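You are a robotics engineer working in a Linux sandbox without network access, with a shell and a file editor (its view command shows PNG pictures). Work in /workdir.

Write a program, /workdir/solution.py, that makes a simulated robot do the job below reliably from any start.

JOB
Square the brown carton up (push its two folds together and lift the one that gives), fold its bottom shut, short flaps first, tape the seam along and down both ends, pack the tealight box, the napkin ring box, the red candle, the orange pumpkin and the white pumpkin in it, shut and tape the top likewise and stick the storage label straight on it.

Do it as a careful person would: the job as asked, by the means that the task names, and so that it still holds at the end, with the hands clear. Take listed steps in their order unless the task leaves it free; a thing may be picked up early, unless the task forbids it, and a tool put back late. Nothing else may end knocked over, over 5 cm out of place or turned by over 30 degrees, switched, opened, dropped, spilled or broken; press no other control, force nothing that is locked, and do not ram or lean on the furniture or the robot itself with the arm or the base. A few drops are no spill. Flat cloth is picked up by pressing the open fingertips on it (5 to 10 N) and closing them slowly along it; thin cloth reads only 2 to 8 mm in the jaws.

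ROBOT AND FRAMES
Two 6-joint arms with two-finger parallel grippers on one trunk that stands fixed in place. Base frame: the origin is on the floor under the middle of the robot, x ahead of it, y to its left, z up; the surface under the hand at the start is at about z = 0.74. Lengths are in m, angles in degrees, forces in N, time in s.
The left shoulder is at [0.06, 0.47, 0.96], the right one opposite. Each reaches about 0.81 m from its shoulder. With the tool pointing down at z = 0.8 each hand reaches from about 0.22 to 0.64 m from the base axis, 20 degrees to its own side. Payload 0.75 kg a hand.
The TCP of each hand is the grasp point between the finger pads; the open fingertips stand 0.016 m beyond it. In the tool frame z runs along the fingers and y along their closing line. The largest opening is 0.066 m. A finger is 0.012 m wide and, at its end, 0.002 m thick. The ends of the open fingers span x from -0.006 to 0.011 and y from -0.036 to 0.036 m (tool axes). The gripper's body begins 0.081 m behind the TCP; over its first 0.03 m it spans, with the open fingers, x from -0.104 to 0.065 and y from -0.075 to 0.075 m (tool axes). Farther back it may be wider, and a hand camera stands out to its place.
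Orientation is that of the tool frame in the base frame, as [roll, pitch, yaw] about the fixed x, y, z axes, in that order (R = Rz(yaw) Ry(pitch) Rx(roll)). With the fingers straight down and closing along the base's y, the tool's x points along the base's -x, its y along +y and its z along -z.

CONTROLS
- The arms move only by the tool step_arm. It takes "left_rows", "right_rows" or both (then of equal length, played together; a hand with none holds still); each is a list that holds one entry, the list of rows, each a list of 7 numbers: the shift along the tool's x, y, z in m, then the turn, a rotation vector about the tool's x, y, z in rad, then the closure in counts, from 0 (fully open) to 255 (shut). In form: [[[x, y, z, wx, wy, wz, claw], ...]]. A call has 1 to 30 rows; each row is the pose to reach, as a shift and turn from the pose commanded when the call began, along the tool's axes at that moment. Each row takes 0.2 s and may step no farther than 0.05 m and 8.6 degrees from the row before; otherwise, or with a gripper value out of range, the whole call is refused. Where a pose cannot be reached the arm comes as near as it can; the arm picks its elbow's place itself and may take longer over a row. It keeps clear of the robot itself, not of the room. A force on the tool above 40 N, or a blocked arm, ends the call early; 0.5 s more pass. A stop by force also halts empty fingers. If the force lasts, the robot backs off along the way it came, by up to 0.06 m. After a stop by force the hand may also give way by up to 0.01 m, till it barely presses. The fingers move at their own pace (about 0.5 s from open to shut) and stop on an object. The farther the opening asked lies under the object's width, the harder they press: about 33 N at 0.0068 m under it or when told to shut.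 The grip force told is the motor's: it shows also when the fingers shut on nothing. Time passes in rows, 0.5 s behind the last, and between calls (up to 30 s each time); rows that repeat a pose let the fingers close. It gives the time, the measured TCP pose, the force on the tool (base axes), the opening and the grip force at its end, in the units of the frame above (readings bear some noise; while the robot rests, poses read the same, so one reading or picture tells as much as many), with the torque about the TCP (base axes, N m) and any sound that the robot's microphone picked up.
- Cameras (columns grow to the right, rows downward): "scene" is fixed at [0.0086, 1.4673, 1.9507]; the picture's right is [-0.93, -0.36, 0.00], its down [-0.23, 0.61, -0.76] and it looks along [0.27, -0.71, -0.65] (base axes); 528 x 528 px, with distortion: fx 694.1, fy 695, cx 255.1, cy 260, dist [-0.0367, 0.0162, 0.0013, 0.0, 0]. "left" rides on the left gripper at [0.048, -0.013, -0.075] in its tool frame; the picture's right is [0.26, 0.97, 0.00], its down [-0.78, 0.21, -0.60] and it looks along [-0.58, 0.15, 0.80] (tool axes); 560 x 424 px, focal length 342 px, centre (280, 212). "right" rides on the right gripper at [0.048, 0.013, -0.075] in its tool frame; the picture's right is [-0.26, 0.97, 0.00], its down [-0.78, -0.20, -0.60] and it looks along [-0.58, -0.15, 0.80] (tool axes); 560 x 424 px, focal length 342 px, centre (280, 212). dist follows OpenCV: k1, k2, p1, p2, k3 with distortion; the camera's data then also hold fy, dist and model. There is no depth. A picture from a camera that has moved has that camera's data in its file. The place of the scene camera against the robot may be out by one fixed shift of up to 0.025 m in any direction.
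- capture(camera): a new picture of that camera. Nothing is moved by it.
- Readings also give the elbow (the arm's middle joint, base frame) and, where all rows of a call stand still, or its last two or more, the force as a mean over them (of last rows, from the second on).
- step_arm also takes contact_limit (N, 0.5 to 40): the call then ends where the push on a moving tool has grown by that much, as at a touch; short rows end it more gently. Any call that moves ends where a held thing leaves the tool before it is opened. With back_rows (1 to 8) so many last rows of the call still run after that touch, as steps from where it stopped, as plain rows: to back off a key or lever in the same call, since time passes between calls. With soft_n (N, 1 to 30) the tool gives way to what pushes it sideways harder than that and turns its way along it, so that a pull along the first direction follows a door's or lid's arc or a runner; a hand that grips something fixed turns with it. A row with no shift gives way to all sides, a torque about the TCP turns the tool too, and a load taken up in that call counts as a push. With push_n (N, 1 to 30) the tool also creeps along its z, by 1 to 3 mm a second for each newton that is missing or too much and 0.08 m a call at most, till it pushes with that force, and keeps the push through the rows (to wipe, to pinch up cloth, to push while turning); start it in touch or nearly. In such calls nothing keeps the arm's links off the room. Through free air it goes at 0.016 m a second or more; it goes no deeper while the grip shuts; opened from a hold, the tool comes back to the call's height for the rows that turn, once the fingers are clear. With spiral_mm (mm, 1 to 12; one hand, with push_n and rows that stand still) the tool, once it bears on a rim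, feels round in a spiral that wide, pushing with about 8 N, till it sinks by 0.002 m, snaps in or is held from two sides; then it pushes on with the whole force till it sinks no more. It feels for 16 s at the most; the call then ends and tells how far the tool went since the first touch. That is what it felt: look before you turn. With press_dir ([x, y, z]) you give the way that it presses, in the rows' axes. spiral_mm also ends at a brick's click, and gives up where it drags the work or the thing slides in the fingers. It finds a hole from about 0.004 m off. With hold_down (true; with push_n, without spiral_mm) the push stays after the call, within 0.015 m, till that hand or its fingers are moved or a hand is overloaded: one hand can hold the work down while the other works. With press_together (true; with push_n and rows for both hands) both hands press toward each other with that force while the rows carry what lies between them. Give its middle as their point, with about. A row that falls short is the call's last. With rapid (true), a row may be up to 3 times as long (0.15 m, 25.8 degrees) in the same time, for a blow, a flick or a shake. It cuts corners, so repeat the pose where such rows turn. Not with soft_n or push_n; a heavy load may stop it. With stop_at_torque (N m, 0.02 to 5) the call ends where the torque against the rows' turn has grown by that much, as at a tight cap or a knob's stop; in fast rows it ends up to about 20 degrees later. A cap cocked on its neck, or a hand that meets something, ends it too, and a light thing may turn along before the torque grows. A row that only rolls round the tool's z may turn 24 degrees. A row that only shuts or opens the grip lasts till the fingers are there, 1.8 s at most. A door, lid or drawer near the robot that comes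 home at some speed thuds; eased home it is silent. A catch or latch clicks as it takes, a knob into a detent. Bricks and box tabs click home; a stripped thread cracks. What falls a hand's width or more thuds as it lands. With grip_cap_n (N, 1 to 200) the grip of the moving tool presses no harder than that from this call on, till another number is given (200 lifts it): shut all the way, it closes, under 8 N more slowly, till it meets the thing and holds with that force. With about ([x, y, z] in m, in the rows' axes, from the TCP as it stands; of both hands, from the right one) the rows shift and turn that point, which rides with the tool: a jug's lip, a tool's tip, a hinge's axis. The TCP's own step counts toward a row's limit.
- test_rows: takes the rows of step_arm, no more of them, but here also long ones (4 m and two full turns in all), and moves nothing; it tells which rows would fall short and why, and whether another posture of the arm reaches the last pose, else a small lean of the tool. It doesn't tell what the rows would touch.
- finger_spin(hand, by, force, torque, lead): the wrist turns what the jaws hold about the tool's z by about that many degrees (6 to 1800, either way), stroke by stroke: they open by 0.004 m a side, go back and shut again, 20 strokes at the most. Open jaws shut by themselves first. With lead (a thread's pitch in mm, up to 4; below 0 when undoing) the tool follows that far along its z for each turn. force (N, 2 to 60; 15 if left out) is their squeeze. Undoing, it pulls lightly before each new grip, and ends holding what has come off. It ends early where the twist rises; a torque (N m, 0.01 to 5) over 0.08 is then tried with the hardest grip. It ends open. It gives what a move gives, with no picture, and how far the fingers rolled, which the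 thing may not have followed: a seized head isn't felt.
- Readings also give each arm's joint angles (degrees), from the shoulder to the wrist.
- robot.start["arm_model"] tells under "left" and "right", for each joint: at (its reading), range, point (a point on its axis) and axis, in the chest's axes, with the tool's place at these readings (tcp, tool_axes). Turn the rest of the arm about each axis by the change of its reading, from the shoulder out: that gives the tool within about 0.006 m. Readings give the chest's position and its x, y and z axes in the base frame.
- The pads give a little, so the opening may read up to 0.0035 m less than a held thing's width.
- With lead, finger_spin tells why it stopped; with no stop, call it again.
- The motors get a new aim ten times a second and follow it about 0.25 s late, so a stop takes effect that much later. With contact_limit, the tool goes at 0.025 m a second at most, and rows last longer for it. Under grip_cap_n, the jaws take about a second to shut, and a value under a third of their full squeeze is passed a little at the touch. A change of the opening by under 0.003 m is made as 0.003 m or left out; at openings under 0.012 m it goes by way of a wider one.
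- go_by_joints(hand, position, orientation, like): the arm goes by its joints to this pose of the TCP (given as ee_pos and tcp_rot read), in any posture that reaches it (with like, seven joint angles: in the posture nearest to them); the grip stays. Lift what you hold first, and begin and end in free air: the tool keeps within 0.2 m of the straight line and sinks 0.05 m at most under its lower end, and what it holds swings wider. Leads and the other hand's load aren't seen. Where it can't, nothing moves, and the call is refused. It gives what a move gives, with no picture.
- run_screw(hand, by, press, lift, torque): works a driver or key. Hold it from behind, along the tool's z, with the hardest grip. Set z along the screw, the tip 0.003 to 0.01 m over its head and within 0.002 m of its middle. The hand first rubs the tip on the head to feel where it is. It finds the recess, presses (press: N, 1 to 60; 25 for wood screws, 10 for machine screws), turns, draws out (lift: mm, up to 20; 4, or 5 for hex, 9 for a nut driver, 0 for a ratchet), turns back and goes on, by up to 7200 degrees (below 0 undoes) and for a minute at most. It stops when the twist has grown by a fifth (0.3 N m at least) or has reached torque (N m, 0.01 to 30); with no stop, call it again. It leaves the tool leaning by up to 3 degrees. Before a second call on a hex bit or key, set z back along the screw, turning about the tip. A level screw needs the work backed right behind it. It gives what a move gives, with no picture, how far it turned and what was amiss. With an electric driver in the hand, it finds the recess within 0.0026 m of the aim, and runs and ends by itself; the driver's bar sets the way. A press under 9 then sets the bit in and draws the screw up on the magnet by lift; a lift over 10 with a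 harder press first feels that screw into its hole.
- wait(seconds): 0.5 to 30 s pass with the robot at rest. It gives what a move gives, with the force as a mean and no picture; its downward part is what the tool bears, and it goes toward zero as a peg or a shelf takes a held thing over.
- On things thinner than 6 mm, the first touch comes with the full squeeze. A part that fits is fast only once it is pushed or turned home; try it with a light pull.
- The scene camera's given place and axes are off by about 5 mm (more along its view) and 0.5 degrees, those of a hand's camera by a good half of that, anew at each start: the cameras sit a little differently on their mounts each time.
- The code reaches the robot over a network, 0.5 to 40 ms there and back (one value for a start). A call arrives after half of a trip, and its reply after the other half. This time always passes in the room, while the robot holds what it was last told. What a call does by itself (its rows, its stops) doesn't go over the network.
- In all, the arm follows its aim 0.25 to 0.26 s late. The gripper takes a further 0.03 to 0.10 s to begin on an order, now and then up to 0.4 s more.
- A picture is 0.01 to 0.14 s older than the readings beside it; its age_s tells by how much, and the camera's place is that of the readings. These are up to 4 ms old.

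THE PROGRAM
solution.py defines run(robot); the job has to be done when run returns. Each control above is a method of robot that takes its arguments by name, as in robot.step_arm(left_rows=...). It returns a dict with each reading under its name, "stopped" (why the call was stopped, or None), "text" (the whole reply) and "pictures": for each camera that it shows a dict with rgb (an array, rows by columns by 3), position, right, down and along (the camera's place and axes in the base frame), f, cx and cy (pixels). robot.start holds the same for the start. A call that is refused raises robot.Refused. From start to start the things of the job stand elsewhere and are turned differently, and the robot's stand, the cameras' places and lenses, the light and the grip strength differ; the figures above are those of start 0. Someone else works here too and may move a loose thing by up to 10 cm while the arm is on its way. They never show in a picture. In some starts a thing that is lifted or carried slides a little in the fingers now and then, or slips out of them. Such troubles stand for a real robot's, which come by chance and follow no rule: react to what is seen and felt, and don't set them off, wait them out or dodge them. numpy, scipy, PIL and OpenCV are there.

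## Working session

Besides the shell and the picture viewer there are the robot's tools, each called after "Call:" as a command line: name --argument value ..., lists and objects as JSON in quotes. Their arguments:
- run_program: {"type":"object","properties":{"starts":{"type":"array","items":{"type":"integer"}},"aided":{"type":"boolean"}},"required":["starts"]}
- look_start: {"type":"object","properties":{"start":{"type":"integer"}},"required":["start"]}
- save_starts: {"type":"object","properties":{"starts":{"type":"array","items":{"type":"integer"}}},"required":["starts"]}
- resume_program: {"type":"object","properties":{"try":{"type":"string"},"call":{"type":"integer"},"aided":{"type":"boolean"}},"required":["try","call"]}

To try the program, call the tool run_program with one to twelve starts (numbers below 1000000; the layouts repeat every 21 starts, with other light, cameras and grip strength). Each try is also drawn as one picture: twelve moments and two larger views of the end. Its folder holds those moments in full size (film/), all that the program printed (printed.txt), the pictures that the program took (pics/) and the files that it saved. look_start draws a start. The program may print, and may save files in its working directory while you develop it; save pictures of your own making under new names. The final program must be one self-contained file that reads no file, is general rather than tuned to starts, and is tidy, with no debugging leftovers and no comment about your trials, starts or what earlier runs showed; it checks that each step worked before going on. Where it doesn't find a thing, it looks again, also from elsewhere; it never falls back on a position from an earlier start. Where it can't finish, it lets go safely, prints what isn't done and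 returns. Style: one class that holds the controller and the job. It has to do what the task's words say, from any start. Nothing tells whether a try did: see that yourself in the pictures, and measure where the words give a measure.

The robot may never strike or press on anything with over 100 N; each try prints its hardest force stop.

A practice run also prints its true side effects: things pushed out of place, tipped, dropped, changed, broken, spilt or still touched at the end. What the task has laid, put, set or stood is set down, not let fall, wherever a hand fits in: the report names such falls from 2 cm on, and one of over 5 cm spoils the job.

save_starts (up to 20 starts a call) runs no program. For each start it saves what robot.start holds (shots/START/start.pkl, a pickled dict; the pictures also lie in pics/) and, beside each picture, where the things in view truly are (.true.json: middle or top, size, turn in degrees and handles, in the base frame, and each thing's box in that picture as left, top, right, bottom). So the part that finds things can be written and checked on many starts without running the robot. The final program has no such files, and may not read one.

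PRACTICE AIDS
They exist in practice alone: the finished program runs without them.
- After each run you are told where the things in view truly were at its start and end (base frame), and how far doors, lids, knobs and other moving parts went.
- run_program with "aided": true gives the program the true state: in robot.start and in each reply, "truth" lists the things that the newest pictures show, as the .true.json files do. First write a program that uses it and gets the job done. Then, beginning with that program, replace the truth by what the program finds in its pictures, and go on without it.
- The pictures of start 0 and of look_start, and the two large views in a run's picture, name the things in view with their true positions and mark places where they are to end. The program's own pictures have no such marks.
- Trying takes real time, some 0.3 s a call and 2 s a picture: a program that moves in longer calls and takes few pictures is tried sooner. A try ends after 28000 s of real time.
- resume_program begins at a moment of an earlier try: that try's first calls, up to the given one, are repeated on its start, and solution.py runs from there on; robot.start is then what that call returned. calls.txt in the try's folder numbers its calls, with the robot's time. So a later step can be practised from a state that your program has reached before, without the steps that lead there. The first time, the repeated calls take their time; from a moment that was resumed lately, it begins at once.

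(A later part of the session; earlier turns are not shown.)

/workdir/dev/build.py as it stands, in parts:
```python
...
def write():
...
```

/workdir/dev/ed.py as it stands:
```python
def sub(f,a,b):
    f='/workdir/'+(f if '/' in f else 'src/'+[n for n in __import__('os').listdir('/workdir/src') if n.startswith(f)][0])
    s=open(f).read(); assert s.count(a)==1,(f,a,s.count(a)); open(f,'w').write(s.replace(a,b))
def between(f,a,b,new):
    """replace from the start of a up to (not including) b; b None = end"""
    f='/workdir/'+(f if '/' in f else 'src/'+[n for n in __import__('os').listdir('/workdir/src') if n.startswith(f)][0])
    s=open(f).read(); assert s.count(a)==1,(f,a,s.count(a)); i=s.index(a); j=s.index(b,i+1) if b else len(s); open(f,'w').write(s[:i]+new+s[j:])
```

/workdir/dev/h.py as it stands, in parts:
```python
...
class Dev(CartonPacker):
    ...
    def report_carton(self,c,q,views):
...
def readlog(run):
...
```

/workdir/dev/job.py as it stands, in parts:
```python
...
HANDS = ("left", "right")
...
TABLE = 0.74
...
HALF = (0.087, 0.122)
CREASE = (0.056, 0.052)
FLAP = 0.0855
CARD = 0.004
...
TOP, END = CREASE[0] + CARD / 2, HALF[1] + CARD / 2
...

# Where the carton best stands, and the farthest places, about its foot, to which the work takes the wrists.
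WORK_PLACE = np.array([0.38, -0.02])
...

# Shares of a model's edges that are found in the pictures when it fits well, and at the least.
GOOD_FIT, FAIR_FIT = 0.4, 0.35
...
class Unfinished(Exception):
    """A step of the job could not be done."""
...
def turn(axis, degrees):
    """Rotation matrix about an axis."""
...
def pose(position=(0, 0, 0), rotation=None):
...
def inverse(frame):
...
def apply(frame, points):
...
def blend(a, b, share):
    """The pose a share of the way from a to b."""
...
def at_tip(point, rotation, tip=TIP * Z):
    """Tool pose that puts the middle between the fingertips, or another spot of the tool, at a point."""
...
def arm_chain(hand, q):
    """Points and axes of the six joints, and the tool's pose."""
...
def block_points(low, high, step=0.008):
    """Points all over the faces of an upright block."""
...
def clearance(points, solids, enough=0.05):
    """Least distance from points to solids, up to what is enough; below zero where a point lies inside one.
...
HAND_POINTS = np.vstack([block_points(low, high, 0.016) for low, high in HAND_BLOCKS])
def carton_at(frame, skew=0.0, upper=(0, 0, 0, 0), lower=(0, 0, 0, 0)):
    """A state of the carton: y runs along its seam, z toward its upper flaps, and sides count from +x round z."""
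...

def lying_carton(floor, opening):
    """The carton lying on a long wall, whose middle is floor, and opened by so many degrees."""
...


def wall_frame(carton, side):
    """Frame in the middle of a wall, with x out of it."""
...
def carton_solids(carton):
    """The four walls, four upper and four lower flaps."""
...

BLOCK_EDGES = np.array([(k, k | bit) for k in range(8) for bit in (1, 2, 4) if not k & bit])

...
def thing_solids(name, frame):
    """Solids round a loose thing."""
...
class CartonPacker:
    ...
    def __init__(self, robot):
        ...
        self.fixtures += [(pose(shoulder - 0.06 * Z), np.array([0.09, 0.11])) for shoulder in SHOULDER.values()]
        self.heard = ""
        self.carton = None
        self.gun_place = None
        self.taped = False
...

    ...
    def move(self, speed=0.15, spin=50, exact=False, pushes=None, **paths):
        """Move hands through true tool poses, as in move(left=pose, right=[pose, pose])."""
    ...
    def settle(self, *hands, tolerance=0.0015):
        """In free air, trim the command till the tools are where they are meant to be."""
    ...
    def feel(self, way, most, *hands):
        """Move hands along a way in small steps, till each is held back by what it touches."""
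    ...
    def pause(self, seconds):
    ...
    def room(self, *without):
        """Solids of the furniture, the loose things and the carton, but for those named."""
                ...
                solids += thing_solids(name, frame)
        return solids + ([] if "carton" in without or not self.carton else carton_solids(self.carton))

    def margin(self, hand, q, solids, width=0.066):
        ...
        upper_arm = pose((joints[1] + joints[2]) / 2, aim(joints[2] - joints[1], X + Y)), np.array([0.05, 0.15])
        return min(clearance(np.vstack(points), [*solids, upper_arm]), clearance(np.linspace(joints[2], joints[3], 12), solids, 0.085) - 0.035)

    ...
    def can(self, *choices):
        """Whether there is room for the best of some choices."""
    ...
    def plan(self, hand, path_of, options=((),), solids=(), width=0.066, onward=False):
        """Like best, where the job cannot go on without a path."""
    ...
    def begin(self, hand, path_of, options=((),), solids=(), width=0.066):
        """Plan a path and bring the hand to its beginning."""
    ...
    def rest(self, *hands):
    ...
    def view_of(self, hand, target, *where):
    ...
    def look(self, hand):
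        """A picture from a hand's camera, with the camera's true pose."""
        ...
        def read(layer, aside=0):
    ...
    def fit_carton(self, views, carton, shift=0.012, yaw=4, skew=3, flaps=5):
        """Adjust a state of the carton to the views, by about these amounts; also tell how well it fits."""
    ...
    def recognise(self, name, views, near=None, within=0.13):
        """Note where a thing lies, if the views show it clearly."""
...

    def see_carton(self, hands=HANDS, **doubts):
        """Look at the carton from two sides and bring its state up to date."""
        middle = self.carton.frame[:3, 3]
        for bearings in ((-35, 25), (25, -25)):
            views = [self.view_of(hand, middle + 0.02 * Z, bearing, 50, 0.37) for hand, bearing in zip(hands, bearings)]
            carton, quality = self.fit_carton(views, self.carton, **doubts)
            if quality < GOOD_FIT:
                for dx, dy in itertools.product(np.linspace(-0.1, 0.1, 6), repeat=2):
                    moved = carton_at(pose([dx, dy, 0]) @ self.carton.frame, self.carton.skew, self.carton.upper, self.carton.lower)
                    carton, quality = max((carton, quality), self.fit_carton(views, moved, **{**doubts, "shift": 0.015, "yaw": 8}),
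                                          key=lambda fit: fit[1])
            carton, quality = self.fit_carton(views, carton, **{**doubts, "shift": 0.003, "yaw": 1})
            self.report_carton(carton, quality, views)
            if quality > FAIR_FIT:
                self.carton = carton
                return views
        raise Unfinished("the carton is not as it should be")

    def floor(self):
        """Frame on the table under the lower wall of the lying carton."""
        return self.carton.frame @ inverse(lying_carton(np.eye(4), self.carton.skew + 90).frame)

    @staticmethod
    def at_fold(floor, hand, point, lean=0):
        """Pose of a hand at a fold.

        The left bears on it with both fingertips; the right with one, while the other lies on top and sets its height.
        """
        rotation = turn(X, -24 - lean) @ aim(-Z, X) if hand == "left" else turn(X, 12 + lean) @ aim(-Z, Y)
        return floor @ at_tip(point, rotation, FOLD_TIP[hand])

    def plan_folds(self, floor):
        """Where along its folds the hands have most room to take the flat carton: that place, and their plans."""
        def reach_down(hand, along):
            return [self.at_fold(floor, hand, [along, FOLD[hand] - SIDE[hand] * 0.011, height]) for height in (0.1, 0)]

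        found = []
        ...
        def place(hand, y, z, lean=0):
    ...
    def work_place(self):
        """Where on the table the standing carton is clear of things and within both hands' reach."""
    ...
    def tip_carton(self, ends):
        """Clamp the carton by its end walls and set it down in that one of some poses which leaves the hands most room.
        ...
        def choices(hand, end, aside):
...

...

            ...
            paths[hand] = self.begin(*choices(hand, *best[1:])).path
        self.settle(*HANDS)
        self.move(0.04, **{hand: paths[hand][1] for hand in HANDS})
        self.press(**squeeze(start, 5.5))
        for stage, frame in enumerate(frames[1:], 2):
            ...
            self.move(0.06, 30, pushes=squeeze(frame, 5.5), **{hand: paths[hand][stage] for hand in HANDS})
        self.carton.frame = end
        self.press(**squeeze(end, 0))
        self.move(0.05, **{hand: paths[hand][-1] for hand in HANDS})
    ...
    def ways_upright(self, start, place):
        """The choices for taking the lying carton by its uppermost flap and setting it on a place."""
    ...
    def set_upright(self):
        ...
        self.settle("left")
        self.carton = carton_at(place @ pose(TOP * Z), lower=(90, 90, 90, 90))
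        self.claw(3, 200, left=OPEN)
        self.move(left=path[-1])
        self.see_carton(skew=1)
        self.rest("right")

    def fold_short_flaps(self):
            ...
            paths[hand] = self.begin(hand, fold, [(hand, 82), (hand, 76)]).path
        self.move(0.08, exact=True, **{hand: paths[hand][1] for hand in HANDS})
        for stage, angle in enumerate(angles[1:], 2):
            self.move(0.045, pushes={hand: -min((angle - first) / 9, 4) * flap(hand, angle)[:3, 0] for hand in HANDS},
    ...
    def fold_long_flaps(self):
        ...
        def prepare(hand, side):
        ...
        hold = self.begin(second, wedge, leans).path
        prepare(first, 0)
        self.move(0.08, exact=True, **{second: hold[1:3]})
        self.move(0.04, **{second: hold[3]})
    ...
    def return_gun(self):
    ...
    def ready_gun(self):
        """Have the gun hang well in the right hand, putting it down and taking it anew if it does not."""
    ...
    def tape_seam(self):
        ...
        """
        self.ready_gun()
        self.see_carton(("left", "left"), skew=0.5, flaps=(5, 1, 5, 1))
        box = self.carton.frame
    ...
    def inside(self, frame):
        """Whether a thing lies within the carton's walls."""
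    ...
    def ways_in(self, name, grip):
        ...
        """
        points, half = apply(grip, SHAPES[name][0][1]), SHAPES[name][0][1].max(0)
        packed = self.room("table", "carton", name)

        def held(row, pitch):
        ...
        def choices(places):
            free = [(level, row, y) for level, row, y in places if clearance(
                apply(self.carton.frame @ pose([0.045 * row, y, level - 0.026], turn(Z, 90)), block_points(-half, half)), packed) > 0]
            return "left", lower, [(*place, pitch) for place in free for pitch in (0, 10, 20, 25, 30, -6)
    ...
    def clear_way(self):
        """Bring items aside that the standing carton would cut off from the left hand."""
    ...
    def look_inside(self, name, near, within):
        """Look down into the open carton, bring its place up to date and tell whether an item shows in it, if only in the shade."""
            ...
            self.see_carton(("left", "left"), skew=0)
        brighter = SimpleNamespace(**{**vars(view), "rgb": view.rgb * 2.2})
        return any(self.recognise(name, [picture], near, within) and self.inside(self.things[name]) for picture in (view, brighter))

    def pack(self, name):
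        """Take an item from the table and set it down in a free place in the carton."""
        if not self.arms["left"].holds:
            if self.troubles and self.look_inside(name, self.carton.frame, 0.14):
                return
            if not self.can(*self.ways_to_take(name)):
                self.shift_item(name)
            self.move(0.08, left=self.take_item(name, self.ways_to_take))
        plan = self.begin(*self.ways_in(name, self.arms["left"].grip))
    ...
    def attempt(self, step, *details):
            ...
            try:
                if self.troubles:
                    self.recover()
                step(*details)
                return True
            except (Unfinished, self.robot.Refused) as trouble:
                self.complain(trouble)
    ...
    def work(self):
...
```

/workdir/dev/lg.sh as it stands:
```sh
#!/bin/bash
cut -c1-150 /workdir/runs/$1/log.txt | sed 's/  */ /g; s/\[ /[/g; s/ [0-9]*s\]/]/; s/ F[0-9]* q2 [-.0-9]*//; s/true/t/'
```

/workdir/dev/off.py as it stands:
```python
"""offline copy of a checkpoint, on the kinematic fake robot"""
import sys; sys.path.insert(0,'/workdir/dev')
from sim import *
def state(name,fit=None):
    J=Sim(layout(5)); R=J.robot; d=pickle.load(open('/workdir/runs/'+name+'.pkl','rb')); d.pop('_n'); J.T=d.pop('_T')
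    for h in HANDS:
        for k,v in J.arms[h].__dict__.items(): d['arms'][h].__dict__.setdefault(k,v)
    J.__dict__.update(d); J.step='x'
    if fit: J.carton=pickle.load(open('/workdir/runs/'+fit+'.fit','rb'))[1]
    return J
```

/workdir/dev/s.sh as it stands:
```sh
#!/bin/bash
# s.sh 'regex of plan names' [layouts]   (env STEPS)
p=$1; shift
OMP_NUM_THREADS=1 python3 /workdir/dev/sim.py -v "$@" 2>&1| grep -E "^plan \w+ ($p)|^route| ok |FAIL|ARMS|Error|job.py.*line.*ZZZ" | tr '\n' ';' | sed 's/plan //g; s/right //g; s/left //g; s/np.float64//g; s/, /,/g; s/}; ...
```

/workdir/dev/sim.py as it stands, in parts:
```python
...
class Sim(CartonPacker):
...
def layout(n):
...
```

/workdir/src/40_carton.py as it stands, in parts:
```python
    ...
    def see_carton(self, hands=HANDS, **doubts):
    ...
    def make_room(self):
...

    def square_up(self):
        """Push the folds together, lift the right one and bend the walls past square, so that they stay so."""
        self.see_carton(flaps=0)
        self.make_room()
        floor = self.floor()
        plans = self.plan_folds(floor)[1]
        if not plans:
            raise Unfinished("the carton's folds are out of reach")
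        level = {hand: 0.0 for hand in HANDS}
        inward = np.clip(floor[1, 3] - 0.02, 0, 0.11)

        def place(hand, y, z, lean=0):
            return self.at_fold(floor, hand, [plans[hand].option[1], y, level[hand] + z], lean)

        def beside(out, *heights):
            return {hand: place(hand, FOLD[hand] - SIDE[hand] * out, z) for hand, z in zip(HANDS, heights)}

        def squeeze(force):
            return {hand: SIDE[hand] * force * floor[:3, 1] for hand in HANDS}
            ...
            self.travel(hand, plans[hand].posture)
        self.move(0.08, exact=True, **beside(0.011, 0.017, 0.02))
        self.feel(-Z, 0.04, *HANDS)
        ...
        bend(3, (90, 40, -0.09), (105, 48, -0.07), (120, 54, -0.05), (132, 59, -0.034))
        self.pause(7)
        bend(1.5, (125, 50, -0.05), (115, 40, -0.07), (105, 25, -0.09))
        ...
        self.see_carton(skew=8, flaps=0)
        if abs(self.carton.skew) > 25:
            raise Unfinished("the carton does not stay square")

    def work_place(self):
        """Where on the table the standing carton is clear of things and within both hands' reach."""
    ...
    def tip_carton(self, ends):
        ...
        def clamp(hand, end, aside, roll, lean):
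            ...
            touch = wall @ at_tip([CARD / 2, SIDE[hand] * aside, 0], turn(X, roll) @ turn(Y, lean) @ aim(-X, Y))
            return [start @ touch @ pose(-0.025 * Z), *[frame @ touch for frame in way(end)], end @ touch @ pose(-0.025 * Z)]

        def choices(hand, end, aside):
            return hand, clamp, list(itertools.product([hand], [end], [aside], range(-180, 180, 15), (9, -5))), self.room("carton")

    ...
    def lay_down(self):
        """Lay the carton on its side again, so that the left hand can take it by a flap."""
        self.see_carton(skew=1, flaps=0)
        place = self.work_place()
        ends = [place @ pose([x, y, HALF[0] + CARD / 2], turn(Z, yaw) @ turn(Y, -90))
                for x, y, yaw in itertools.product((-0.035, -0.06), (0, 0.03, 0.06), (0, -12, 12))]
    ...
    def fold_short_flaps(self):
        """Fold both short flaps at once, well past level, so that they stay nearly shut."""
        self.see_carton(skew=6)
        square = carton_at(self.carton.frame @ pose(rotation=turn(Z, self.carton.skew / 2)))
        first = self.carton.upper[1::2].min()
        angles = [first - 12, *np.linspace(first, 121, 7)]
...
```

```bash
cd /workdir && cat > /tmp/e.py <<'E'
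import sys; sys.path.insert(0,'/workdir/dev')
from ed import *
between('40','        place = self.work_place()\n        ends = [place','    def ways_upright','''        place, things = self.work_place(), self.room("table", "carton")
        outline = block_points([-0.07, -END, -CREASE[0] - FLAP], [-0.07, END, TOP], 0.02)
        ends = [pose([max(self.table_edge + 0.045, 0.3) + x, place[1, 3] + y, TABLE + HALF[0] + CARD / 2], turn(Z, yaw) @ turn(Y, -90))
                for x, y, yaw in itertools.product((0, 0.03), (0, 0.03, -0.03, 0.06), (16, 22, 28))]
        self.tip_carton([end for end in ends if clearance(apply(end, outline), things) > 0.008
                         and self.can(*self.ways_upright(pose(0.012 * X) @ end, place))])

''')
between('40','        best, paths = (-np.inf,), {}','        end, frames = best[1]','''        best, paths = (-0.02,), {}
        for rank, choice in enumerate(itertools.product(ends, (0.02, 0.035, 0.05, 0.005))):
            if best[0] < 0.006 - rank / 8000:
                plans = [self.best(*choices(hand, *choice)) for hand in HANDS]
                best = max(best, (min(plan.room if plan else -1 for plan in plans) - rank / 8000, *choice), key=lambda entry: entry[0])
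        if len(best) == 1:
            raise Unfinished("the hands have no room to turn the carton over")
''')
E
python3 /tmp/e.py; cd dev; python3 build.py; cd ..; time STEPS='clear_way;square_up;stand_up;lay_down;set_upright' dev/s.sh 'clamp|pinch'
```

```text
clamp ['left',0.02,-150,9] 22;clamp ['right',0.02,-180,9] 6;clamp ['left',0.02,-90,9] 13;clamp ['right',0.02,-180,9] 6;pinch [0.06,33,-1] 50;5 ok t=158 calls=75 cpu=18 {'wp': '0.39,-0.03,38'}
clamp ['left',0.02,-180,9] 22;clamp ['right',0.02,-180,9] 16;clamp ['left',0.02,-90,9] 18;clamp ['right',0.02,-180,9] 19;pinch [0.03,33,-1] 50;0 ok t=145 calls=66 cpu=23 {'wp': '0.40,-0.02,35'}
clamp ['left',0.005,-180,9] 20;clamp ['right',0.005,60,-5] 7;clamp ['left',0.02,-105,9] 17;2 FAIL lay_down: the hand has no room for its clamp t=106 calls=50 cpu=18 {'wp': '0.41,-0.03,38'}
clamp ['left',0.02,-165,9] 24;clamp ['right',0.02,-180,9] 16;clamp ['left',0.02,-90,9] 10;clamp ['right',0.02,-180,9] 7;pinch [0.03,33,-1] 50;4 ok t=145 calls=66 cpu=12 {'wp': '0.38,-0.03,35'}
clamp ['left',0.02,-135,9] 18;clamp ['right',0.02,-15,-5] 11;clamp ['left',0.02,-90,9] 13;clamp ['right',0.02,-180,9] 9;pinch [0.06,33,-1] 50;7 ok t=157 calls=75 cpu=14 {'wp': '0.39,-0.03,35'}
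clamp ['left',0.02,-135,9] 22;clamp ['right',0.02,90,9] 43;clamp ['left',0.02,-90,9] 6;clamp ['right',0.02,90,9] 38;pinch [0.06,33,-1] 50;8 ok t=156 calls=76 cpu=20 {'slide': -1,'wp': '0.36,-0.06,35'}
clamp ['left',0.02,-135,9] 15;clamp ['right',0.02,-180,9] 27;clamp ['left',0.02,-90,9] 13;clamp ['right',0.02,-180,9] 6;pinch [0.06,33,-1] 50;9 ok t=146 calls=67 cpu=10 {'wp': '0.39,-0.03,35'}
clamp ['left',0.02,-180,9] 35;clamp ['right',0.02,-180,9] 13;clamp ['left',0.02,-90,9] 10;clamp ['right',0.02,-180,9] 7;pinch [0.03,33,-1] 50;13 ok t=145 calls=66 cpu=18 {'wp': '0.38,-0.03,35'}
clamp ['left',0.02,-150,9] 18;clamp ['right',0.02,-180,9] 19;route 841 4 [0.0181 0.05   0.05   0.05   0.05   0.05  ];clamp ['left',0.05,-180,9] 8;16 FAIL lay_down: the arm finds no free way t=104 calls=48 cpu=100 {'wp': '0.35,0.04,44'}
clamp ['left',0.02,-150,9] 16;clamp ['right',0.02,-180,9] 25;clamp ['left',0.02,-90,9] 10;clamp ['right',0.02,-180,9] 27;pinch [0.03,33,-1] 50;18 ok t=148 calls=68 cpu=13 {'wp': '0.36,-0.05,32'}
clamp ['left',0.02,-180,9] 35;clamp ['right',0.02,-180,9] 7;clamp ['left',0.02,-75,9] 12;clamp ['right',0.02,-180,9] 17;pinch [0.03,33,-1] 50;20 ok t=144 calls=66 cpu=13 {'wp': '0.39,-0.03,35'}
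real	2m39.794s
user	4m19.279s
sys	0m0.162s
```

```bash
cd /workdir && cat > /tmp/q.py <<'E'
import sys; sys.path.insert(0,'/workdir/dev')
from off import *
for n,(x,y,yaw),wps in ((2,(.365,-.05,22),[(.41,-.03,38),(.41,-.03,32),(.40,-.04,35),(.39,-.03,35)]),(16,(.3,.04,20),[(.35,.04,44),(.35,.04,38),(.34,.03,41)])):
  J=Sim(layout(n)); J.say=lambda *a:0; J.step='x'; J.clear_way()
  for wp in wps:
    place=pose([*wp[:2],TABLE],turn(Z,wp[2])); J.carton=carton_at(place@pose((CREASE[0]+FLAP)*Z),0,(90,)*4); start=J.carton.frame
    def way(end):
        lifted, over = [pose((TABLE + 0.195 - frame[2, 3]) * Z) @ frame for frame in (start, end)]
        return [start, lifted, blend(lifted, over, 0.5), over, pose(0.012 * Z) @ end, pose(-0.001 * Z) @ end]
    def clamp(hand, end, aside, roll, lean):
        wall = inverse(start) @ wall_frame(J.carton, 2 + int(SIDE[hand]))
        touch = wall @ at_tip([CARD / 2, SIDE[hand] * aside, 0], turn(X, roll) @ turn(Y, lean) @ aim(-X, Y))
        return [start @ touch @ pose(-0.018 * Z), *[frame @ touch for frame in way(end)], end @ touch @ pose(-0.018 * Z)]
    end=pose([x, y, TABLE+HALF[0] + CARD / 2], turn(Z, yaw) @ turn(Y, -90))
    h='right'; print(n,wp)
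    for a in (.005,.02,.035):
        o=[]
        for roll,lean in itertools.product(range(-180,180,15),(9,-9)):
            p=J.best(h,clamp,[(h,end,a,roll,lean)],J.room('carton'))
            if p and p.room>-.02: o.append('%d/%d:%d'%(roll,lean,p.room*1e3))
        print('  ',a,*o)
E
python3 /tmp/q.py
```

```text
2 (0.41, -0.03, 38)
   0.005 30/-9:-16 45/-9:-19
   0.02
   0.035
2 (0.41, -0.03, 32)
   0.005 -180/9:0 -165/9:-8 -150/9:-16 -30/9:-10 -30/-9:4 -15/-9:1 0/-9:0 15/-9:-8 30/-9:-16 45/-9:-19
   0.02 -180/9:14 -165/9:4 -150/9:-7 -135/9:-15 -45/9:-11 -15/-9:16 0/-9:14 15/-9:4 30/-9:-7 45/-9:-15 60/-9:-16 75/-9:-14 90/-9:-14 105/-9:-14
   0.035 -165/9:16 -150/9:3 -135/9:-9 -120/9:-14 -105/9:-19 -90/9:-16 -75/9:-19 -60/9:-12 15/-9:16 30/-9:3 45/-9:-9 60/-9:-14 75/-9:-13 90/-9:-9 105/-9:-13
2 (0.4, -0.04, 35)
   0.005 -165/9:-8 -150/9:-16 -30/9:-10 -15/-9:1 0/-9:0 15/-9:-8 30/-9:-16 45/-9:-19
   0.02 -165/9:4 -150/9:-7 -135/9:-15 0/-9:14 15/-9:4 30/-9:-7 45/-9:-15 60/-9:-16 75/-9:-14 90/-9:-14 105/-9:-14
   0.035 -150/9:3 -135/9:-9 -120/9:-14 -105/9:-19 -90/9:-16 -75/9:-19 30/-9:3 45/-9:-9 60/-9:-14 75/-9:-13 90/-9:-9 105/-9:-13
2 (0.39, -0.03, 35)
   0.005 -180/9:0 -165/9:-8 -150/9:-16 -30/9:-10 -30/-9:4 -15/-9:1 0/-9:0 15/-9:-8 30/-9:-16 45/-9:-19
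   0.02 -165/9:4 -150/9:-7 -135/9:-15 -45/9:-11 -15/-9:16 0/-9:14 15/-9:4 30/-9:-7 45/-9:-15 60/-9:-16 75/-9:-14 90/-9:-14 105/-9:-14
   0.035 -165/9:16 -150/9:3 -135/9:-9 -120/9:-14 -105/9:-19 -90/9:-16 -75/9:-19 -60/9:-12 15/-9:16 30/-9:3 45/-9:-9 60/-9:-14 75/-9:-13 90/-9:-9 105/-9:-13
16 (0.35, 0.04, 44)
   0.005 75/-9:-17 90/-9:-19
   0.02
   0.035
16 (0.35, 0.04, 38)
   0.005 -180/9:-10 -165/9:-11 -15/-9:-14 0/-9:-10 15/-9:-9 75/-9:-17 90/-9:-19 165/9:-9
   0.02 -180/9:-10 -165/9:-9 -150/9:-14 -135/9:-16 0/-9:-10 15/-9:-9 30/-9:-14 45/-9:-16 60/-9:-17 75/-9:-10 90/-9:-14 120/-9:-17
   0.035 -165/9:-3 -150/9:-8 -135/9:-10 -120/9:-12 -105/9:-19 -90/9:-16 15/-9:-3 30/-9:-3 45/-9:-10 60/-9:-6 75/-9:-3 90/-9:-12 105/-9:-7
16 (0.34, 0.03, 41)
   0.005 -180/9:-10 -165/9:-11 -15/-9:-14 0/-9:-10 15/-9:-9 75/-9:-17 90/-9:-19
   0.02 -180/9:-10 -165/9:-9 -150/9:-14 -135/9:-16 0/-9:-10 15/-9:-9 30/-9:-14 45/-9:-16 60/-9:-17 75/-9:-10 90/-9:-14 120/-9:-17
   0.035 -150/9:-8 -135/9:-10 -120/9:-12 -105/9:-19 -90/9:-16 30/-9:-3 45/-9:-10 60/-9:-6 75/-9:-3 90/-9:-12 105/-9:-7
```

```bash
cd /workdir && cat > /tmp/e.py <<'E'
import sys; sys.path.insert(0,'/workdir/dev')
from ed import *
between('00','# Where the carton best stands','# Shares of a model','''# Where the carton best stands, and the farthest place, about its foot, to which each kind of work takes a wrist.
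WORK_PLACE = np.array([0.38, -0.02])
FAR_WRISTS = {"packing": ("left", (0, 0.03, 0.3)), "folding": ("right", (0.01, -0.35, 0.14)), "taping": ("right", (-0.2, 0.29, 0.3))}

''')
between('40','    def work_place(self):','        def way(end):','''    def awkwardness(self, foot, work=None):
        """How badly the carton stands on a place for clearing things and for the hands' reach, above all at one kind of work."""
        beyond = [(np.linalg.norm(apply(foot, wrist) - SHOULDER[hand]) - 0.575) * (1 if work in (kind, None) else 0.2)
                  for kind, (hand, wrist) in FAR_WRISTS.items()]
        beyond += [1.5 * (0.045 - clearance(apply(foot, FOOTPRINT), self.room("table", "carton", *self.packed))),
                   max(self.table_edge + 0.115, 0.35) - foot[0, 3]]
        yaw = np.degrees(np.arctan2(foot[1, 0], foot[0, 0]))
        return np.linalg.norm([*np.maximum(beyond, 0), (yaw - 35) / 1000, *(WORK_PLACE - foot[:2, 3]) / 30])

    def work_place(self, work=None):
        """The best place on the table for the carton to stand on."""
        def foot(place):
            return pose([*place[:2], TABLE], turn(Z, place[2]))

        best = np.array([*WORK_PLACE, 35])
        for step in (5, 3, 2, 1, 0.5):
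            around = best + np.array(list(itertools.product((0, -step, step), repeat=3))) * [0.01, 0.01, 2]
            best = min(around, key=lambda place: self.awkwardness(foot(place), work))
        self.say("work place", *best, self.awkwardness(foot(best), work), work)
        return foot(best)

    def arrange(self, work):
        """Move the standing carton if there is a clearly better place for a kind of work."""
        height = self.carton.frame[2, 3] - TABLE
        place = self.work_place(work)
        gain = self.awkwardness(pose(-height * Z) @ self.carton.frame, work) - self.awkwardness(place, work)
        self.say("gain", work, gain)
        if gain > (0.008 if self.troubles else 0.025):
            if self.arms["right"].holds == GUN:
                self.return_gun()
            self.carry_carton([place @ pose(height * Z, turn(Z, yaw)) for yaw in (0, -4, -8)], (0, -0.025, -0.045), height + 0.012)
            self.see_carton(skew=1, flaps=2)

    def carry_carton(self, ends, asides=(0.02, 0.035, 0.05, 0.005), height=0.195):
        """Clamp the carton by its end walls and set it down in that one of some poses which leaves the hands most room.

        The fingertips meet the walls nearly end on, for only their pads grip card.
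        """
        start = self.carton.frame
        higher = pose(max(0, TABLE + 0.088 - start[2, 3]) * Z)

''')
sub('40','TABLE + 0.195 - frame[2, 3]','TABLE + height - frame[2, 3]')
sub('40','wall = inverse(start) @ wall_frame','wall = inverse(start) @ higher @ wall_frame')
sub('40','return [start @ touch @ pose(-0.025 * Z), *[frame @ touch for frame in way(end)], end @ touch @ pose(-0.025 * Z)]','return [start @ touch @ pose(-0.02 * Z), *[frame @ touch for frame in way(end)], end @ touch @ pose(-0.02 * Z)]')
sub('40','itertools.product(ends, (0.02, 0.035, 0.05, 0.005))','itertools.product(ends, asides)')
sub('40','range(-180, 180, 15), (9, -5))), self.room("carton")','range(-180, 180, 15), (9, -5))), self.room("carton", *self.packed)')
sub('40','no room to turn the carton over','no room to carry the carton')
s=open('/workdir/src/40_carton.py').read().replace('self.tip_carton','self.carry_carton'); open('/workdir/src/40_carton.py','w').write(s)
sub('40','''        self.see_carton(skew=1, flaps=0)
        place, things''','''        self.see_carton(skew=1, flaps=0)
        self.arrange("folding")
        place, things''')
sub('40','''                         and self.can(''','''                           and self.can(''')
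sub('40','''        self.see_carton(skew=6)
''','''        self.see_carton(skew=6)
        self.arrange("folding")
''')
sub('50','''        self.ready_gun()
        self.see_carton(("left"''','''        if self.troubles:
            self.see_carton(("left", "left"), skew=0.5, flaps=(5, 1, 5, 1))
        self.arrange("taping")
        self.ready_gun()
        self.see_carton(("left"''')
sub('10','''        self.heard = ""
        self.carton = None''','''        self.heard = ""
        self.carton = None
        self.packed = []''')
sub('10','BLOCK_EDGES = ','FOOTPRINT = block_points([-0.09, -0.125, 0.03], [0.09, 0.125, 0.03], 0.02)\nBLOCK_EDGES = ')
E
python3 /tmp/e.py; grep -n "inside" src/*.py | cut -c1-140
```

```text
src/00_head.py:148:    """The two sets of joint angles that give a tool pose, and how far inside its reach the wrist is."""
src/10_ctrl.py:15:    """Least distance from points to solids, up to what is enough; below zero where a point lies inside one.
src/30_see.py:16:            inside = np.minimum(cv2.distanceTransform(np.pad(view.clear, 1).astype(np.uint8), cv2.DIST_L2, 3), 30)
src/30_see.py:19:            weight = (cv2.remap(inside[1:-1, 1:-1], pixels, None, cv2.INTER_LINEAR) * (depth > 0) * sharpness ** 4)[..., No
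src/30_see.py:112:                    inside = (depth[0] > 0.05) & (np.abs(pixels[0] - view.centre) < view.centre).all(1)
src/30_see.py:113:                    if inside.any():
src/30_see.py:114:                        found.append((((pixels[1:] - pixels[0]) * normals).sum(-1).T[inside] / 0.01,
src/30_see.py:115:                                      *self.edge_profiles(view, pixels[0, inside], normals[inside], colours)))
src/35_things.py:7:        return pose(FLOOR * self.inside(frame) * Z) @ frame
src/60_pack.py:10:    def inside(self, frame):
src/60_pack.py:87:    def look_inside(self, name, near, within):
src/60_pack.py:95:        return any(self.recognise(name, [picture], near, within) and self.inside(self.things[name]) for picture in (view, 
src/60_pack.py:100:            if self.troubles and self.look_inside(name, self.carton.frame, 0.14):
src/60_pack.py:115:        self.look_inside(name, self.things[name], 0.025)
```

```bash
cd /workdir && cat > /tmp/j.py <<'E'
import sys,glob,pickle; sys.path.insert(0,'/workdir/dev')
from h import *
import re
for d in sorted(glob.glob('/workdir/runs/0[3-9]*_start*')):
    if not any(k in d for k in sys.argv[1:]): continue
    last={}
    for f in sorted(glob.glob(d+'/v/*.pkl')):
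        try: v=pickle.load(open(f,'rb'))
        except Exception: continue
        for k,t in getattr(v,'truth',{}).items():
            if 'flap' in k or 'wall' in k or 'centre' not in t: continue
            c=np.array(t['centre'])
            if k in last and np.linalg.norm(c-last[k][1])>.008 and (k not in('brown carton','red tape gun') or v.n<50): print(d[14:],k,last[k][0],v.n,((c-last[k][1])*1e3).round())
            last[k]=(v.n,c)
E
python3 /tmp/j.py 038 072 039 045| head -40; ls runs/072_start5 | head -50 | tr '\n' ' '
```

```text
072_start5 tealight box 352 370 [-176. -218.    7.]
072_start5 napkin ring box 378 395 [-139. -490.    7.]
072_start5 red candle 401 414 [-222.  -69.    3.]
072_start5 orange pumpkin 423 442 [  68. -247.    8.]
072_start5 white pumpkin 449 462 [ -34. -435.   42.]
calls.txt clear_way.pkl film film.png fold_long_flaps.pkl fold_long_flaps2.pkl fold_short_flaps.pkl fold_short_flaps2.pkl lay_down.pkl log.pk log.txt pack_napkin.pkl pack_orange.pkl pack_red.pkl pack_tealight.pkl pack_white.pkl pics printed.txt seal.pkl set_upright.pkl solution.py square_up.pkl stand_up.pkl take_stock.pkl trouble1.pkl trouble2.pkl trouble3.pkl trouble4.pkl v 
```

```bash
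cd /workdir && cat > /tmp/e.py <<'E'
import sys; sys.path.insert(0,'/workdir/dev')
from ed import *
sub('40','self.room("table", "carton", *self.packed)','self.room("table", "carton")')
sub('40','self.room("carton", *self.packed)','self.room("carton")')
sub('10','self.packed = []','self.guesses = []\n        self.packed = {}')
sub('15','''        return solids + ([] if "carton" in without or not self.carton else carton_solids(self.carton))
''','''        return solids + ([] if "carton" in without or not self.carton else carton_solids(self.carton) + self.contents())

    def contents(self):
        """Solids of the items in the carton."""
        return [solid for name, frame in self.packed.items() for solid in thing_solids(name, self.carton.frame @ frame)]
''')
sub('60','packed = self.room("table", "carton", name)','packed = self.contents()')
between('40','    def see_carton(','    def floor(','''    def see_carton(self, hands=HANDS, **doubts):
        """Look at the carton from two sides and bring its state up to date, also trying what a trouble may have made of it."""
        def best_of(states, **others):
            return max([self.fit_carton(views, state, **{**doubts, **others}) for state in states], key=lambda fit: fit[1])

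        def moved(state, dx, dy, yaw):
            return altered(state, frame=pose(state.frame[:3, 3] + [dx, dy, 0], turn(Z, yaw) @ state.frame[:3, :3]))

        states, shifts = [self.carton, *self.guesses], np.linspace(-0.09, 0.09, 5)
        for bearings in ((-35, 25), (25, -25)):
            views = [self.view_of(hand, self.carton.frame[:3, 3] + 0.02 * Z, bearing, 50, 0.37) for hand, bearing in zip(hands, bearings)]
            carton, quality = best_of(states)
            for yaw in (0, 18, -18):
                if quality < (FAIR_FIT if yaw else GOOD_FIT):
                    carton, quality = best_of([carton, *[moved(*change, yaw) for change in itertools.product(states, shifts, shifts)]],
                                              shift=0.018, yaw=8)
            for flap in np.eye(4) if self.troubles and np.any(doubts.get("flaps", 1)) else ():
                carton = best_of([carton, *[altered(carton, upper=np.where(flap, angle, carton.upper)) for angle in range(0, 100, 15)]],
                                 shift=0.002, yaw=0.5, flaps=1 + 5 * flap)[0]
            carton, quality = best_of([carton], shift=0.003, yaw=1)
            self.report_carton(carton, quality, views)
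            if quality > FAIR_FIT:
                self.carton, self.guesses = carton, []
                return views
        raise Unfinished("the carton is not as it should be")

    def check_carton(self, *hands):
        """Make sure, from where the hands have got to, that the carton has not been moved meanwhile."""
        self.settle(*hands)
        views = [self.look(hand) for hand in hands]
        carton, quality = self.fit_carton(views, self.carton, 0.006, 1.5, 0, 2)
        self.say("check", hands, "q%.2f" % quality, (carton.frame - self.carton.frame)[:3, 3].round(3) * 1e3)
        if self.troubles < 2 and (quality < 0.15 or gap(carton.frame, self.carton.frame)[0] > 0.012):
            raise Unfinished("the carton is not where it was")

''')
sub('10','def lying_carton(','''def altered(record, **changes):
    return SimpleNamespace(**{**vars(record), **changes})


def lying_carton(''')
sub('60','''        brighter = SimpleNamespace(**{**vars(view), "rgb": view.rgb * 2.2})
        return any(self.recognise(name, [picture], near, within) and self.inside(self.things[name]) for picture in (view, brighter))''',
'''        return any(self.recognise(name, [picture], near, within) and self.inside(self.things[name])
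                   for picture in (view, altered(view, rgb=view.rgb * 2.2, tints=None)))''')
sub('60','''        if not self.arms["left"].holds:
            if self.troubles and self.look_inside(name, self.carton.frame, 0.14):
                return
''','''        if not self.arms["left"].holds:
            if self.troubles and self.look_inside(name, self.carton.frame, 0.14):
                return self.note_packed(name)
            self.arrange("packing")
            self.rest("right")
''')
sub('60','''        self.look_inside(name, self.things[name], 0.025)
''','''        self.look_inside(name, self.things[name], 0.025)
        self.note_packed(name)

    def note_packed(self, name):
        self.packed[name] = inverse(self.carton.frame) @ self.things.pop(name)
''')
sub('40','''        self.see_carton(skew=1)
        self.rest("right")
''','''        self.see_carton(skew=1)
''')
# carry
sub('40','''        self.settle(*HANDS)
        self.move(0.04, **{hand: paths[hand][1] for hand in HANDS})
''','''        self.check_carton(*HANDS)
        self.move(0.04, **{hand: paths[hand][1] for hand in HANDS})
        self.guesses = [altered(self.carton, frame=end)]
''')
sub('40','''        self.carton.frame = end
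''','''        self.carton = self.guesses.pop()
''')
sub('40','''        place = self.work_place()
        self.carry_carton([place @ pose((CREASE[0] + FLAP) * Z, turn(Z, yaw)) for yaw in (0, -3, -6, -9)])
''','''        if self.troubles:
            self.see_carton(skew=8, flaps=0)
        if self.lies():
            place = self.work_place("folding")
            self.carry_carton([place @ pose((CREASE[0] + FLAP) * Z, turn(Z, yaw)) for yaw in (0, -3, -6, -9)])
''')
sub('40','''        self.arrange("folding")
        place, things''','''        if self.lies():
            return
        self.arrange("folding")
        place, things''')
sub('40','''    def floor(self):''','''    def lies(self):
        """Whether the carton lies on its side."""
        return self.carton.frame[2, 2] < 0.5

    def floor(self):''')
sub('40','''        place = self.work_place()
        path = self.begin(*self.ways_upright(self.carton.frame, place)).path
''','''        if not self.lies():
            return
        place = self.work_place()
        path = self.begin(*self.ways_upright(self.carton.frame, place)).path
        self.check_carton("left")
        self.guesses = [carton_at(place @ pose(TOP * Z), lower=(90, 90, 90, 90))]
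''')
sub('40','''        self.carton = carton_at(place @ pose(TOP * Z), lower=(90, 90, 90, 90))
''','''        self.carton = self.guesses.pop()
''')
sub('40','''        self.move(0.08, exact=True, **{hand: paths[hand][1] for hand in HANDS})
''','''        self.check_carton(*HANDS)
        self.move(0.08, exact=True, **{hand: paths[hand][1] for hand in HANDS})
''')
sub('40','''        prepare(first, 0)
''','''        self.check_carton(second)
        prepare(first, 0)
''')
E
python3 /tmp/e.py; dev/lg.sh 072_start5 | sed -n '/STEP pack_red/,/STEP fold_long_flaps2/p' | grep -v "\] in \|MARK\|rw=" | cut -c1-110;  dev/lg.sh 072_start5 | sed -n '/STEP square_up/,/STEP stand_up/p'| cut -c1-130
```

```text
[396] STEP pack_red
[399] see red candle m0.93 q0.85 [-2. 6. -2.] y30
[399] plan left take [40, 40] 50
[401] see red candle m0.00 q0.68 [-0. 6. -3.] y30
[403] grasp red candle 0.0469 8.3
[404] plan left lower [0, 1, 0.004, 20] -1
[414] carton q0.65 err [1. 4. -1.] y0.7 skew 1.5 [2. 0. -1. 1.]
[414] see red candle m0.98 q0.74 [0. 5. -0.] y39
[415] STEP pack_orange
[418] see orange pumpkin m0.87 q0.73 [-3. 5. -2.] y-39
[418] plan left take [10, 40] 18
[423] see orange pumpkin m0.00 q0.55 [-3. 7. 0.] y-39
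[427] grasp orange pumpkin 0.0524 8.2
[428] plan left lower [0, 1, -0.054, 30] -2
[437] !! step_arm None ['the left forearm leant on something, up to 10 N']
[438] !! step_arm None ['the left forearm leant on something, up to 6 N']
[442] carton q0.63 err [2. 4. -1.] y0.6 skew 1.5 [2. 2. -0. 1.]
[442] see orange pumpkin m0.86 q0.78 [1. 5. -3.] y-29
[443] STEP pack_white
[446] see white pumpkin m0.83 q0.57 [0. 4. -6.] y29
[446] plan left take [0, 0] 50
[449] see white pumpkin m0.00 q0.37 [-2. 3. -3.] y29
[451] grasp white pumpkin 0.0526 8.9
[452] plan left lower [0.04, -1, np.float64(0.020000000000000018), 0] 4
[462] carton q0.62 err [0. 5. -2.] y0.3 skew 1.5 [1. -0. -0. -1.]
[462] see white pumpkin m0.74 q0.27 [-3. -8. -37.] y-17
[463] STEP fold_short_flaps2
[469] carton q0.57 err [1. 5. -0.] y0.2 skew 2.3 [1. 2. -0. -1.]
[469] plan left fold ['left', 82] 50
[471] plan right fold ['right', 82] 50
[489] carton q0.57 err [2. 4. -1.] y0.2 skew 1.8 [1. 78. -0. 81.]
[490] STEP fold_long_flaps2
[40] STEP square_up
[46] carton q0.60 err [-0. 3. -4.] y-0.2 skew -88.3 [0. 0. 0. 0.]
[46] rw=2.0 
[46] plan left slide ['left', 25] 36
[47] plan right slide ['right', 55] 48
[59] carton q0.58 err [1. 2. -2.] y0.2 skew -88.0 [0. 0. 0. 0.]
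[59] rw=2.0 C(433 -20 742 y-84 t0)
[69] level {'left': np.float64(0.005166695077970962), 'right': np.float64(0.0028923305216731476)}
[69] felt rw=2.0 C(433 -20 746 y-84 t2) |l e0,0,6 F-1.4,1.5,-3 w65.9 |r e0,-1,4 F-2.6,-1.1,6 w24.6
[72] pinch rw=2.0 C(435 -21 743 y-84 t1) |l e2,-1,3 F-0.5,4.3,-0 w65.9 |r e1,1,1 F0.1,-4.0,-1 w25.6
[73] bend 3 rw=2.0 C(434 -20 749 y-84 t3) |l e2,-1,4 F-0.4,4.2,-1 w65.9 |r e-1,1,-2 F-0.5,-3.6,-19 w25.6
[74] bend 4 rw=4.2 C(435 -20 747 y-84 t2) |l e3,-2,3 F1.3,5.6,-15 w65.9 |r e0,2,0 F0.9,-7.2,-12 w26.2
[75] bend 5 rw=8.6 C(435 -21 744 y-84 t1) |l e3,-2,4 F0.2,10.2,-9 w65.9 |r e-1,2,0 F1.0,-10.5,-12 w27.2
[76] bend 6 rw=13.0 C(435 -21 743 y-84 t1) |l e3,-3,4 F0.9,9.4,-12 w65.9 |r e0,2,0 F0.8,-10.3,-23 w27.0
[77] bend 6 rw=20.5 C(436 -22 743 y-84 t1) |l e3,-3,4 F0.9,6.7,-8 w65.9 |r e0,2,1 F1.2,-8.3,-21 w26.5
[78] bend 6 rw=31.2 C(436 -22 743 y-84 t1) |l e3,-3,4 F0.8,4.4,-6 w65.9 |r e1,2,2 F1.2,-5.2,-12 w25.6
[79] bend 6 rw=43.2 C(436 -23 743 y-84 t1) |l e3,-3,4 F0.0,3.6,-2 w65.9 |r e1,2,2 F1.3,-3.3,-9 w25.2
[80] bend 8 rw=82.6 C(431 -18 809 y-84 t34) |l e-2,-4,1 F1.1,0.2,-10 w65.9 |r e-3,4,0 F-0.6,-2.0,-3 w24.6
[81] bend 9 rw=135.0 C(424 10 849 y-84 t63) |l e-6,-5,2 F1.2,-0.7,-3 w65.9 |r e-6,6,0 F-0.7,-2.4,-2 w24.6
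[83] bend 4 rw=107.1 C(430 -1 797 y-84 t27) |l e-1,-1,1 F-1.4,2.6,11 w65.9 |r e0,2,0 F0.9,-0.7,5 w24.6
[84] bend -12 rw=88.5 C(439 -9 761 y-85 t9) |l e6,7,1 F-0.5,3.3,9 w65.9 |r e7,-7,0 F1.2,-1.6,4 w25.1
[92] carton q0.58 err [1. 4. -2.] y0.2 skew -7.1 [0. 0. 0. 0.]
[92] rw=83.1 C(435 -11 742 y-85 t0)
[93] MARK square_up
[93] STEP stand_up
```

```bash
cd /workdir && dev/lg.sh 072_start5 | awk -F'[][]' '$2>=428 && $2<=442' | cut -c1-130; sed -n '429,442p' runs/072_start5/calls.txt | cut -c1-60 | tr '\n' ';'; cat > /tmp/q.py <<'E'
import sys; sys.path.insert(0,'/workdir/dev')
from h import *
for r in readlog('072_start5'):
    l=r['left']
    if 433<=l[0]<=441: print(l[0],np.degrees(l[3]).round(),arm_chain('left',l[3])[2][:3,3].round(3),l[6].round())
E
python3 /tmp/q.py; grep -h "leant" runs/*/log.txt | cut -c1-100 | head; grep -l leant runs/*/log.txt
```

```text
[428] plan left lower [0, 1, -0.054, 30] -2
[432] in ftf=1.3 rw=87.9 C(454 23 797 y-52 t90) |l e1,-1,-1 F1.3,-1.2,-7 w51.4
[436] in ftf=0.7 rw=87.9 C(454 23 797 y-52 t90) |l e0,0,-2 F1.3,-1.4,-8 w51.4
[437] !! step_arm None ['the left forearm leant on something, up to 10 N']
[437] in ftf=0.7 rw=87.9 C(454 23 797 y-52 t90) |l e2,-4,10 F0.4,-0.2,-5 w50.3
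[438] !! step_arm None ['the left forearm leant on something, up to 6 N']
[442] carton q0.63 err [2. 4. -1.] y0.6 skew 1.5 [2. 2. -0. 1.]
[442] ftf=0.7 ltf=1.0 rw=87.8 C(454 23 797 y-52 t90)
[442] see orange pumpkin m0.86 q0.78 [1. 5. -3.] y-29
429 784.8 s step_arm;430 790.1 s step_arm;431 792.0 s step_arm;432 792.7 s step_arm;433 794.6 s step_arm;434 795.4 s step_arm;435 796.1 s step_arm;436 796.8 s step_arm;437 798.4 s step_arm;438 800.2 s step_arm;439 803.8 s step_arm;440 806.2 s step_arm;441 807.2 s wait;442 807.2 s capture;433 [ 61.  56.  57. -37.  43.  27.] [ 0.445 -0.057  0.799] [-2.  4.  1.]
434 [ 61.  56.  57. -37.  43.  26.] [ 0.447 -0.06   0.804] [-2.  5. -1.]
435 [ 61.  56.  57. -37.  43.  27.] [ 0.446 -0.06   0.804] [ 5. -9. -3.]
436 [ 61.  56.  57. -37.  43.  27.] [ 0.446 -0.058  0.801] [  6. -11.  -5.]
437 [ 61.  58.  56. -38.  42.  29.] [ 0.448 -0.062  0.792] [-3.  6.  3.]
438 [ 61.  58.  57. -39.  41.  29.] [ 0.45  -0.061  0.792] [-1.  4.  0.]
439 [ 61.  41.  51. -30.  56.  13.] [ 0.445 -0.056  0.992] [ 1. -2. -4.]
440 [ 70.  40.  43. -39.  94. -90.] [0.366 0.005 1.027] [ 2. -4. -2.]
441 [ 69.  40.  43. -39.  94. -90.] [0.366 0.006 1.028] [ 1. -1. -3.]
[437] !! step_arm None ['the left forearm leant on something, up to 10 N']
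[438] !! step_arm None ['the left forearm leant on something, up to 6 N']
[274 454s] leant [  1 104  65] true [  7 105  68] sw [2 5] w22.4 F9 q2 -0.9 rip
runs/072_start5/log.txt
runs/076_start4/log.txt
```

```bash
cd /workdir && cat > /tmp/q.py <<'E'
import sys; sys.path.insert(0,'/workdir/dev')
import build; build.write()
from off import *
J=state('072_start5/pack_orange'); arm=J.arms['left']; B=inverse(J.carton.frame); S=carton_solids(J.carton)
for r in readlog('072_start5'):
    l=r['left']
    if l[0] in (409,410,436,437,438):
        P,A,T=arm_chain('left',l[3]+arm.offsets); P=apply(arm.base,P); T=arm.base@T
        print(l[0],'elbow',apply(B,P[2]).round(3),'wrist',apply(B,P[3]).round(3),'tcp',apply(B,T[:3,3]).round(3),[round(clearance(np.linspace(P[2],P[3],100),[s],.2),3) for s in S[4:8]],[round(clearance(apply(T,HAND_POINTS),[s],.2),3) for s in S[4:8]])
E
python3 /tmp/q.py | sed 's/np.float64//g'; ls runs/072_start5/film | head -20 | tr '\n' ' '
```

```text
409 elbow [0.006 0.33  0.308] wrist [-0.038  0.072  0.161] tcp [ 0.035  0.004 -0.012] [(0.12), (0.044), (0.051), (0.195)] [(0.001), (0.009), (0.011), (0.046)]
410 elbow [0.006 0.33  0.308] wrist [-0.038  0.073  0.161] tcp [ 0.035  0.005 -0.012] [(0.12), (0.044), (0.051), (0.196)] [(0.001), (0.009), (0.011), (0.047)]
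436 elbow [0.009 0.317 0.281] wrist [-0.033  0.046  0.161] tcp [ 0.035 -0.054  0.002] [(0.115), (0.052), (0.056), (0.169)] [(-0.002), (0.027), (0.013), (0.011)]
437 elbow [0.008 0.315 0.274] wrist [-0.033  0.044  0.151] tcp [ 0.034 -0.058 -0.007] [(0.112), (0.043), (0.053), (0.166)] [(-0.001), (0.025), (0.012), (0.009)]
438 elbow [0.009 0.315 0.275] wrist [-0.031  0.044  0.15 ] tcp [ 0.036 -0.059 -0.007] [(0.11), (0.043), (0.055), (0.166)] [(-0.001), (0.025), (0.013), (0.009)]
00_0s.png 01_80s.png 02_117s.png 03_189s.png 04_281s.png 05_452s.png 06_622s.png 07_902s.png 08_1053s.png 09_1265s.png 10_1424s.png 11_1630s.png 
```

```bash
cd /workdir && cat > /tmp/e.py <<'E'
import sys; sys.path.insert(0,'/workdir/dev')
from ed import *
sub('15','solids, 0.085) - 0.035)','solids, 0.095) - 0.045)')
sub('60','''        points, half = apply(grip, SHAPES[name][0][1]), SHAPES[name][0][1].max(0)
''','''        points, half = apply(grip, SHAPES[name][0][1]), SHAPES[name][0][1].max(0)
        outline = SHAPES[name][0][1] * [1, 1, 0.5] if name in ROUND else block_points(-half, half)
''')
sub('60','block_points(-half, half)), packed) > 0]','outline), packed) > -0.004]')
between('40','    def square_up(self):','        def place(hand, y, z','''    def square_up(self):
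        """Push the folds together, lift the right one and bend the walls past square, so that they stay so."""
        self.see_carton(skew=3 + 5 * bool(self.guesses), flaps=0)
        opened = self.carton.skew + 90
        if opened > 70:
            return
        if opened < 8:
            self.make_room()
        floor = self.floor()
        plans = self.plan_folds(floor)[1]
        if not plans:
            raise Unfinished("the carton's folds are out of reach")
        level = {hand: 0.0 for hand in HANDS}
        inward = np.clip(floor[1, 3] - 0.02, 0, 0.11)

''')
between('40','        def beside(out, *heights):','        def squeeze(force):','''        def beside(out, left, right):
            fold = -0.12 * Y - turn(X, -opened * (opened > 8)) @ [0, 0.17, 0]
            return {"left": place("left", FOLD["left"] + out, left), "right": place("right", fold[1] - out, fold[2] + right)}

''')
between('40','        self.move(0.08, exact=True, **beside(0.011, 0.017, 0.02))','        self.pause(7)','''        self.check_carton(*HANDS)
        self.guesses = [lying_carton(floor @ pose(-np.interp(angle, [10, 40], [0, inward]) * Y), angle) for angle in range(2, 90, 14)]
        self.move(0.08, exact=True, **beside(0.011, 0.017, 0.02))
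        feeling = HANDS if opened < 8 else ["left"]
        self.feel(-Z, 0.04, *feeling)
        level.update({hand: self.tip(hand)[2] - floor[2, 3] for hand in feeling})
        self.say("level", level); self.st("felt")
        self.move(0.02, **beside(0.011, 0.002, 0.003))
        self.move(0.02, **beside(0.0, 0.002, 0.003))
        self.move(0.01, pushes=squeeze(4), **beside(0.0, -0.003, 0.003))
        self.st("pinch")
        for force, opening in ((4, 9), (8, 9), (12, 9), (12, 13), (9, 20), (6, 30), (4, 42)):
            if opening > opened:
                bend(force, *[(opening, 0, -0.12)] * 2)
        bend(3, (max(55, opened), 0, -0.12), (max(62, opened), 10, -0.118), (70, 25, -0.11), (80, 32, -0.1))
        bend(3, (90, 40, -0.09), (105, 48, -0.07), (120, 54, -0.05), (132, 59, -0.034))
''')
sub('40','if abs(self.carton.skew) > 25:','if abs(self.carton.skew) > 20:')
E
python3 /tmp/e.py; grep -n "reach_down" -A2 src/40_carton.py | head -5
```

```text
58:        def reach_down(hand, along):
59-            return [self.at_fold(floor, hand, [along, FOLD[hand] - SIDE[hand] * 0.011, height]) for height in (0.1, 0)]
60-
--
63:            plans = {hand: self.best(hand, reach_down, [(hand, along * share)], self.room("table", "carton"), FOLD_JAWS[hand])
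```

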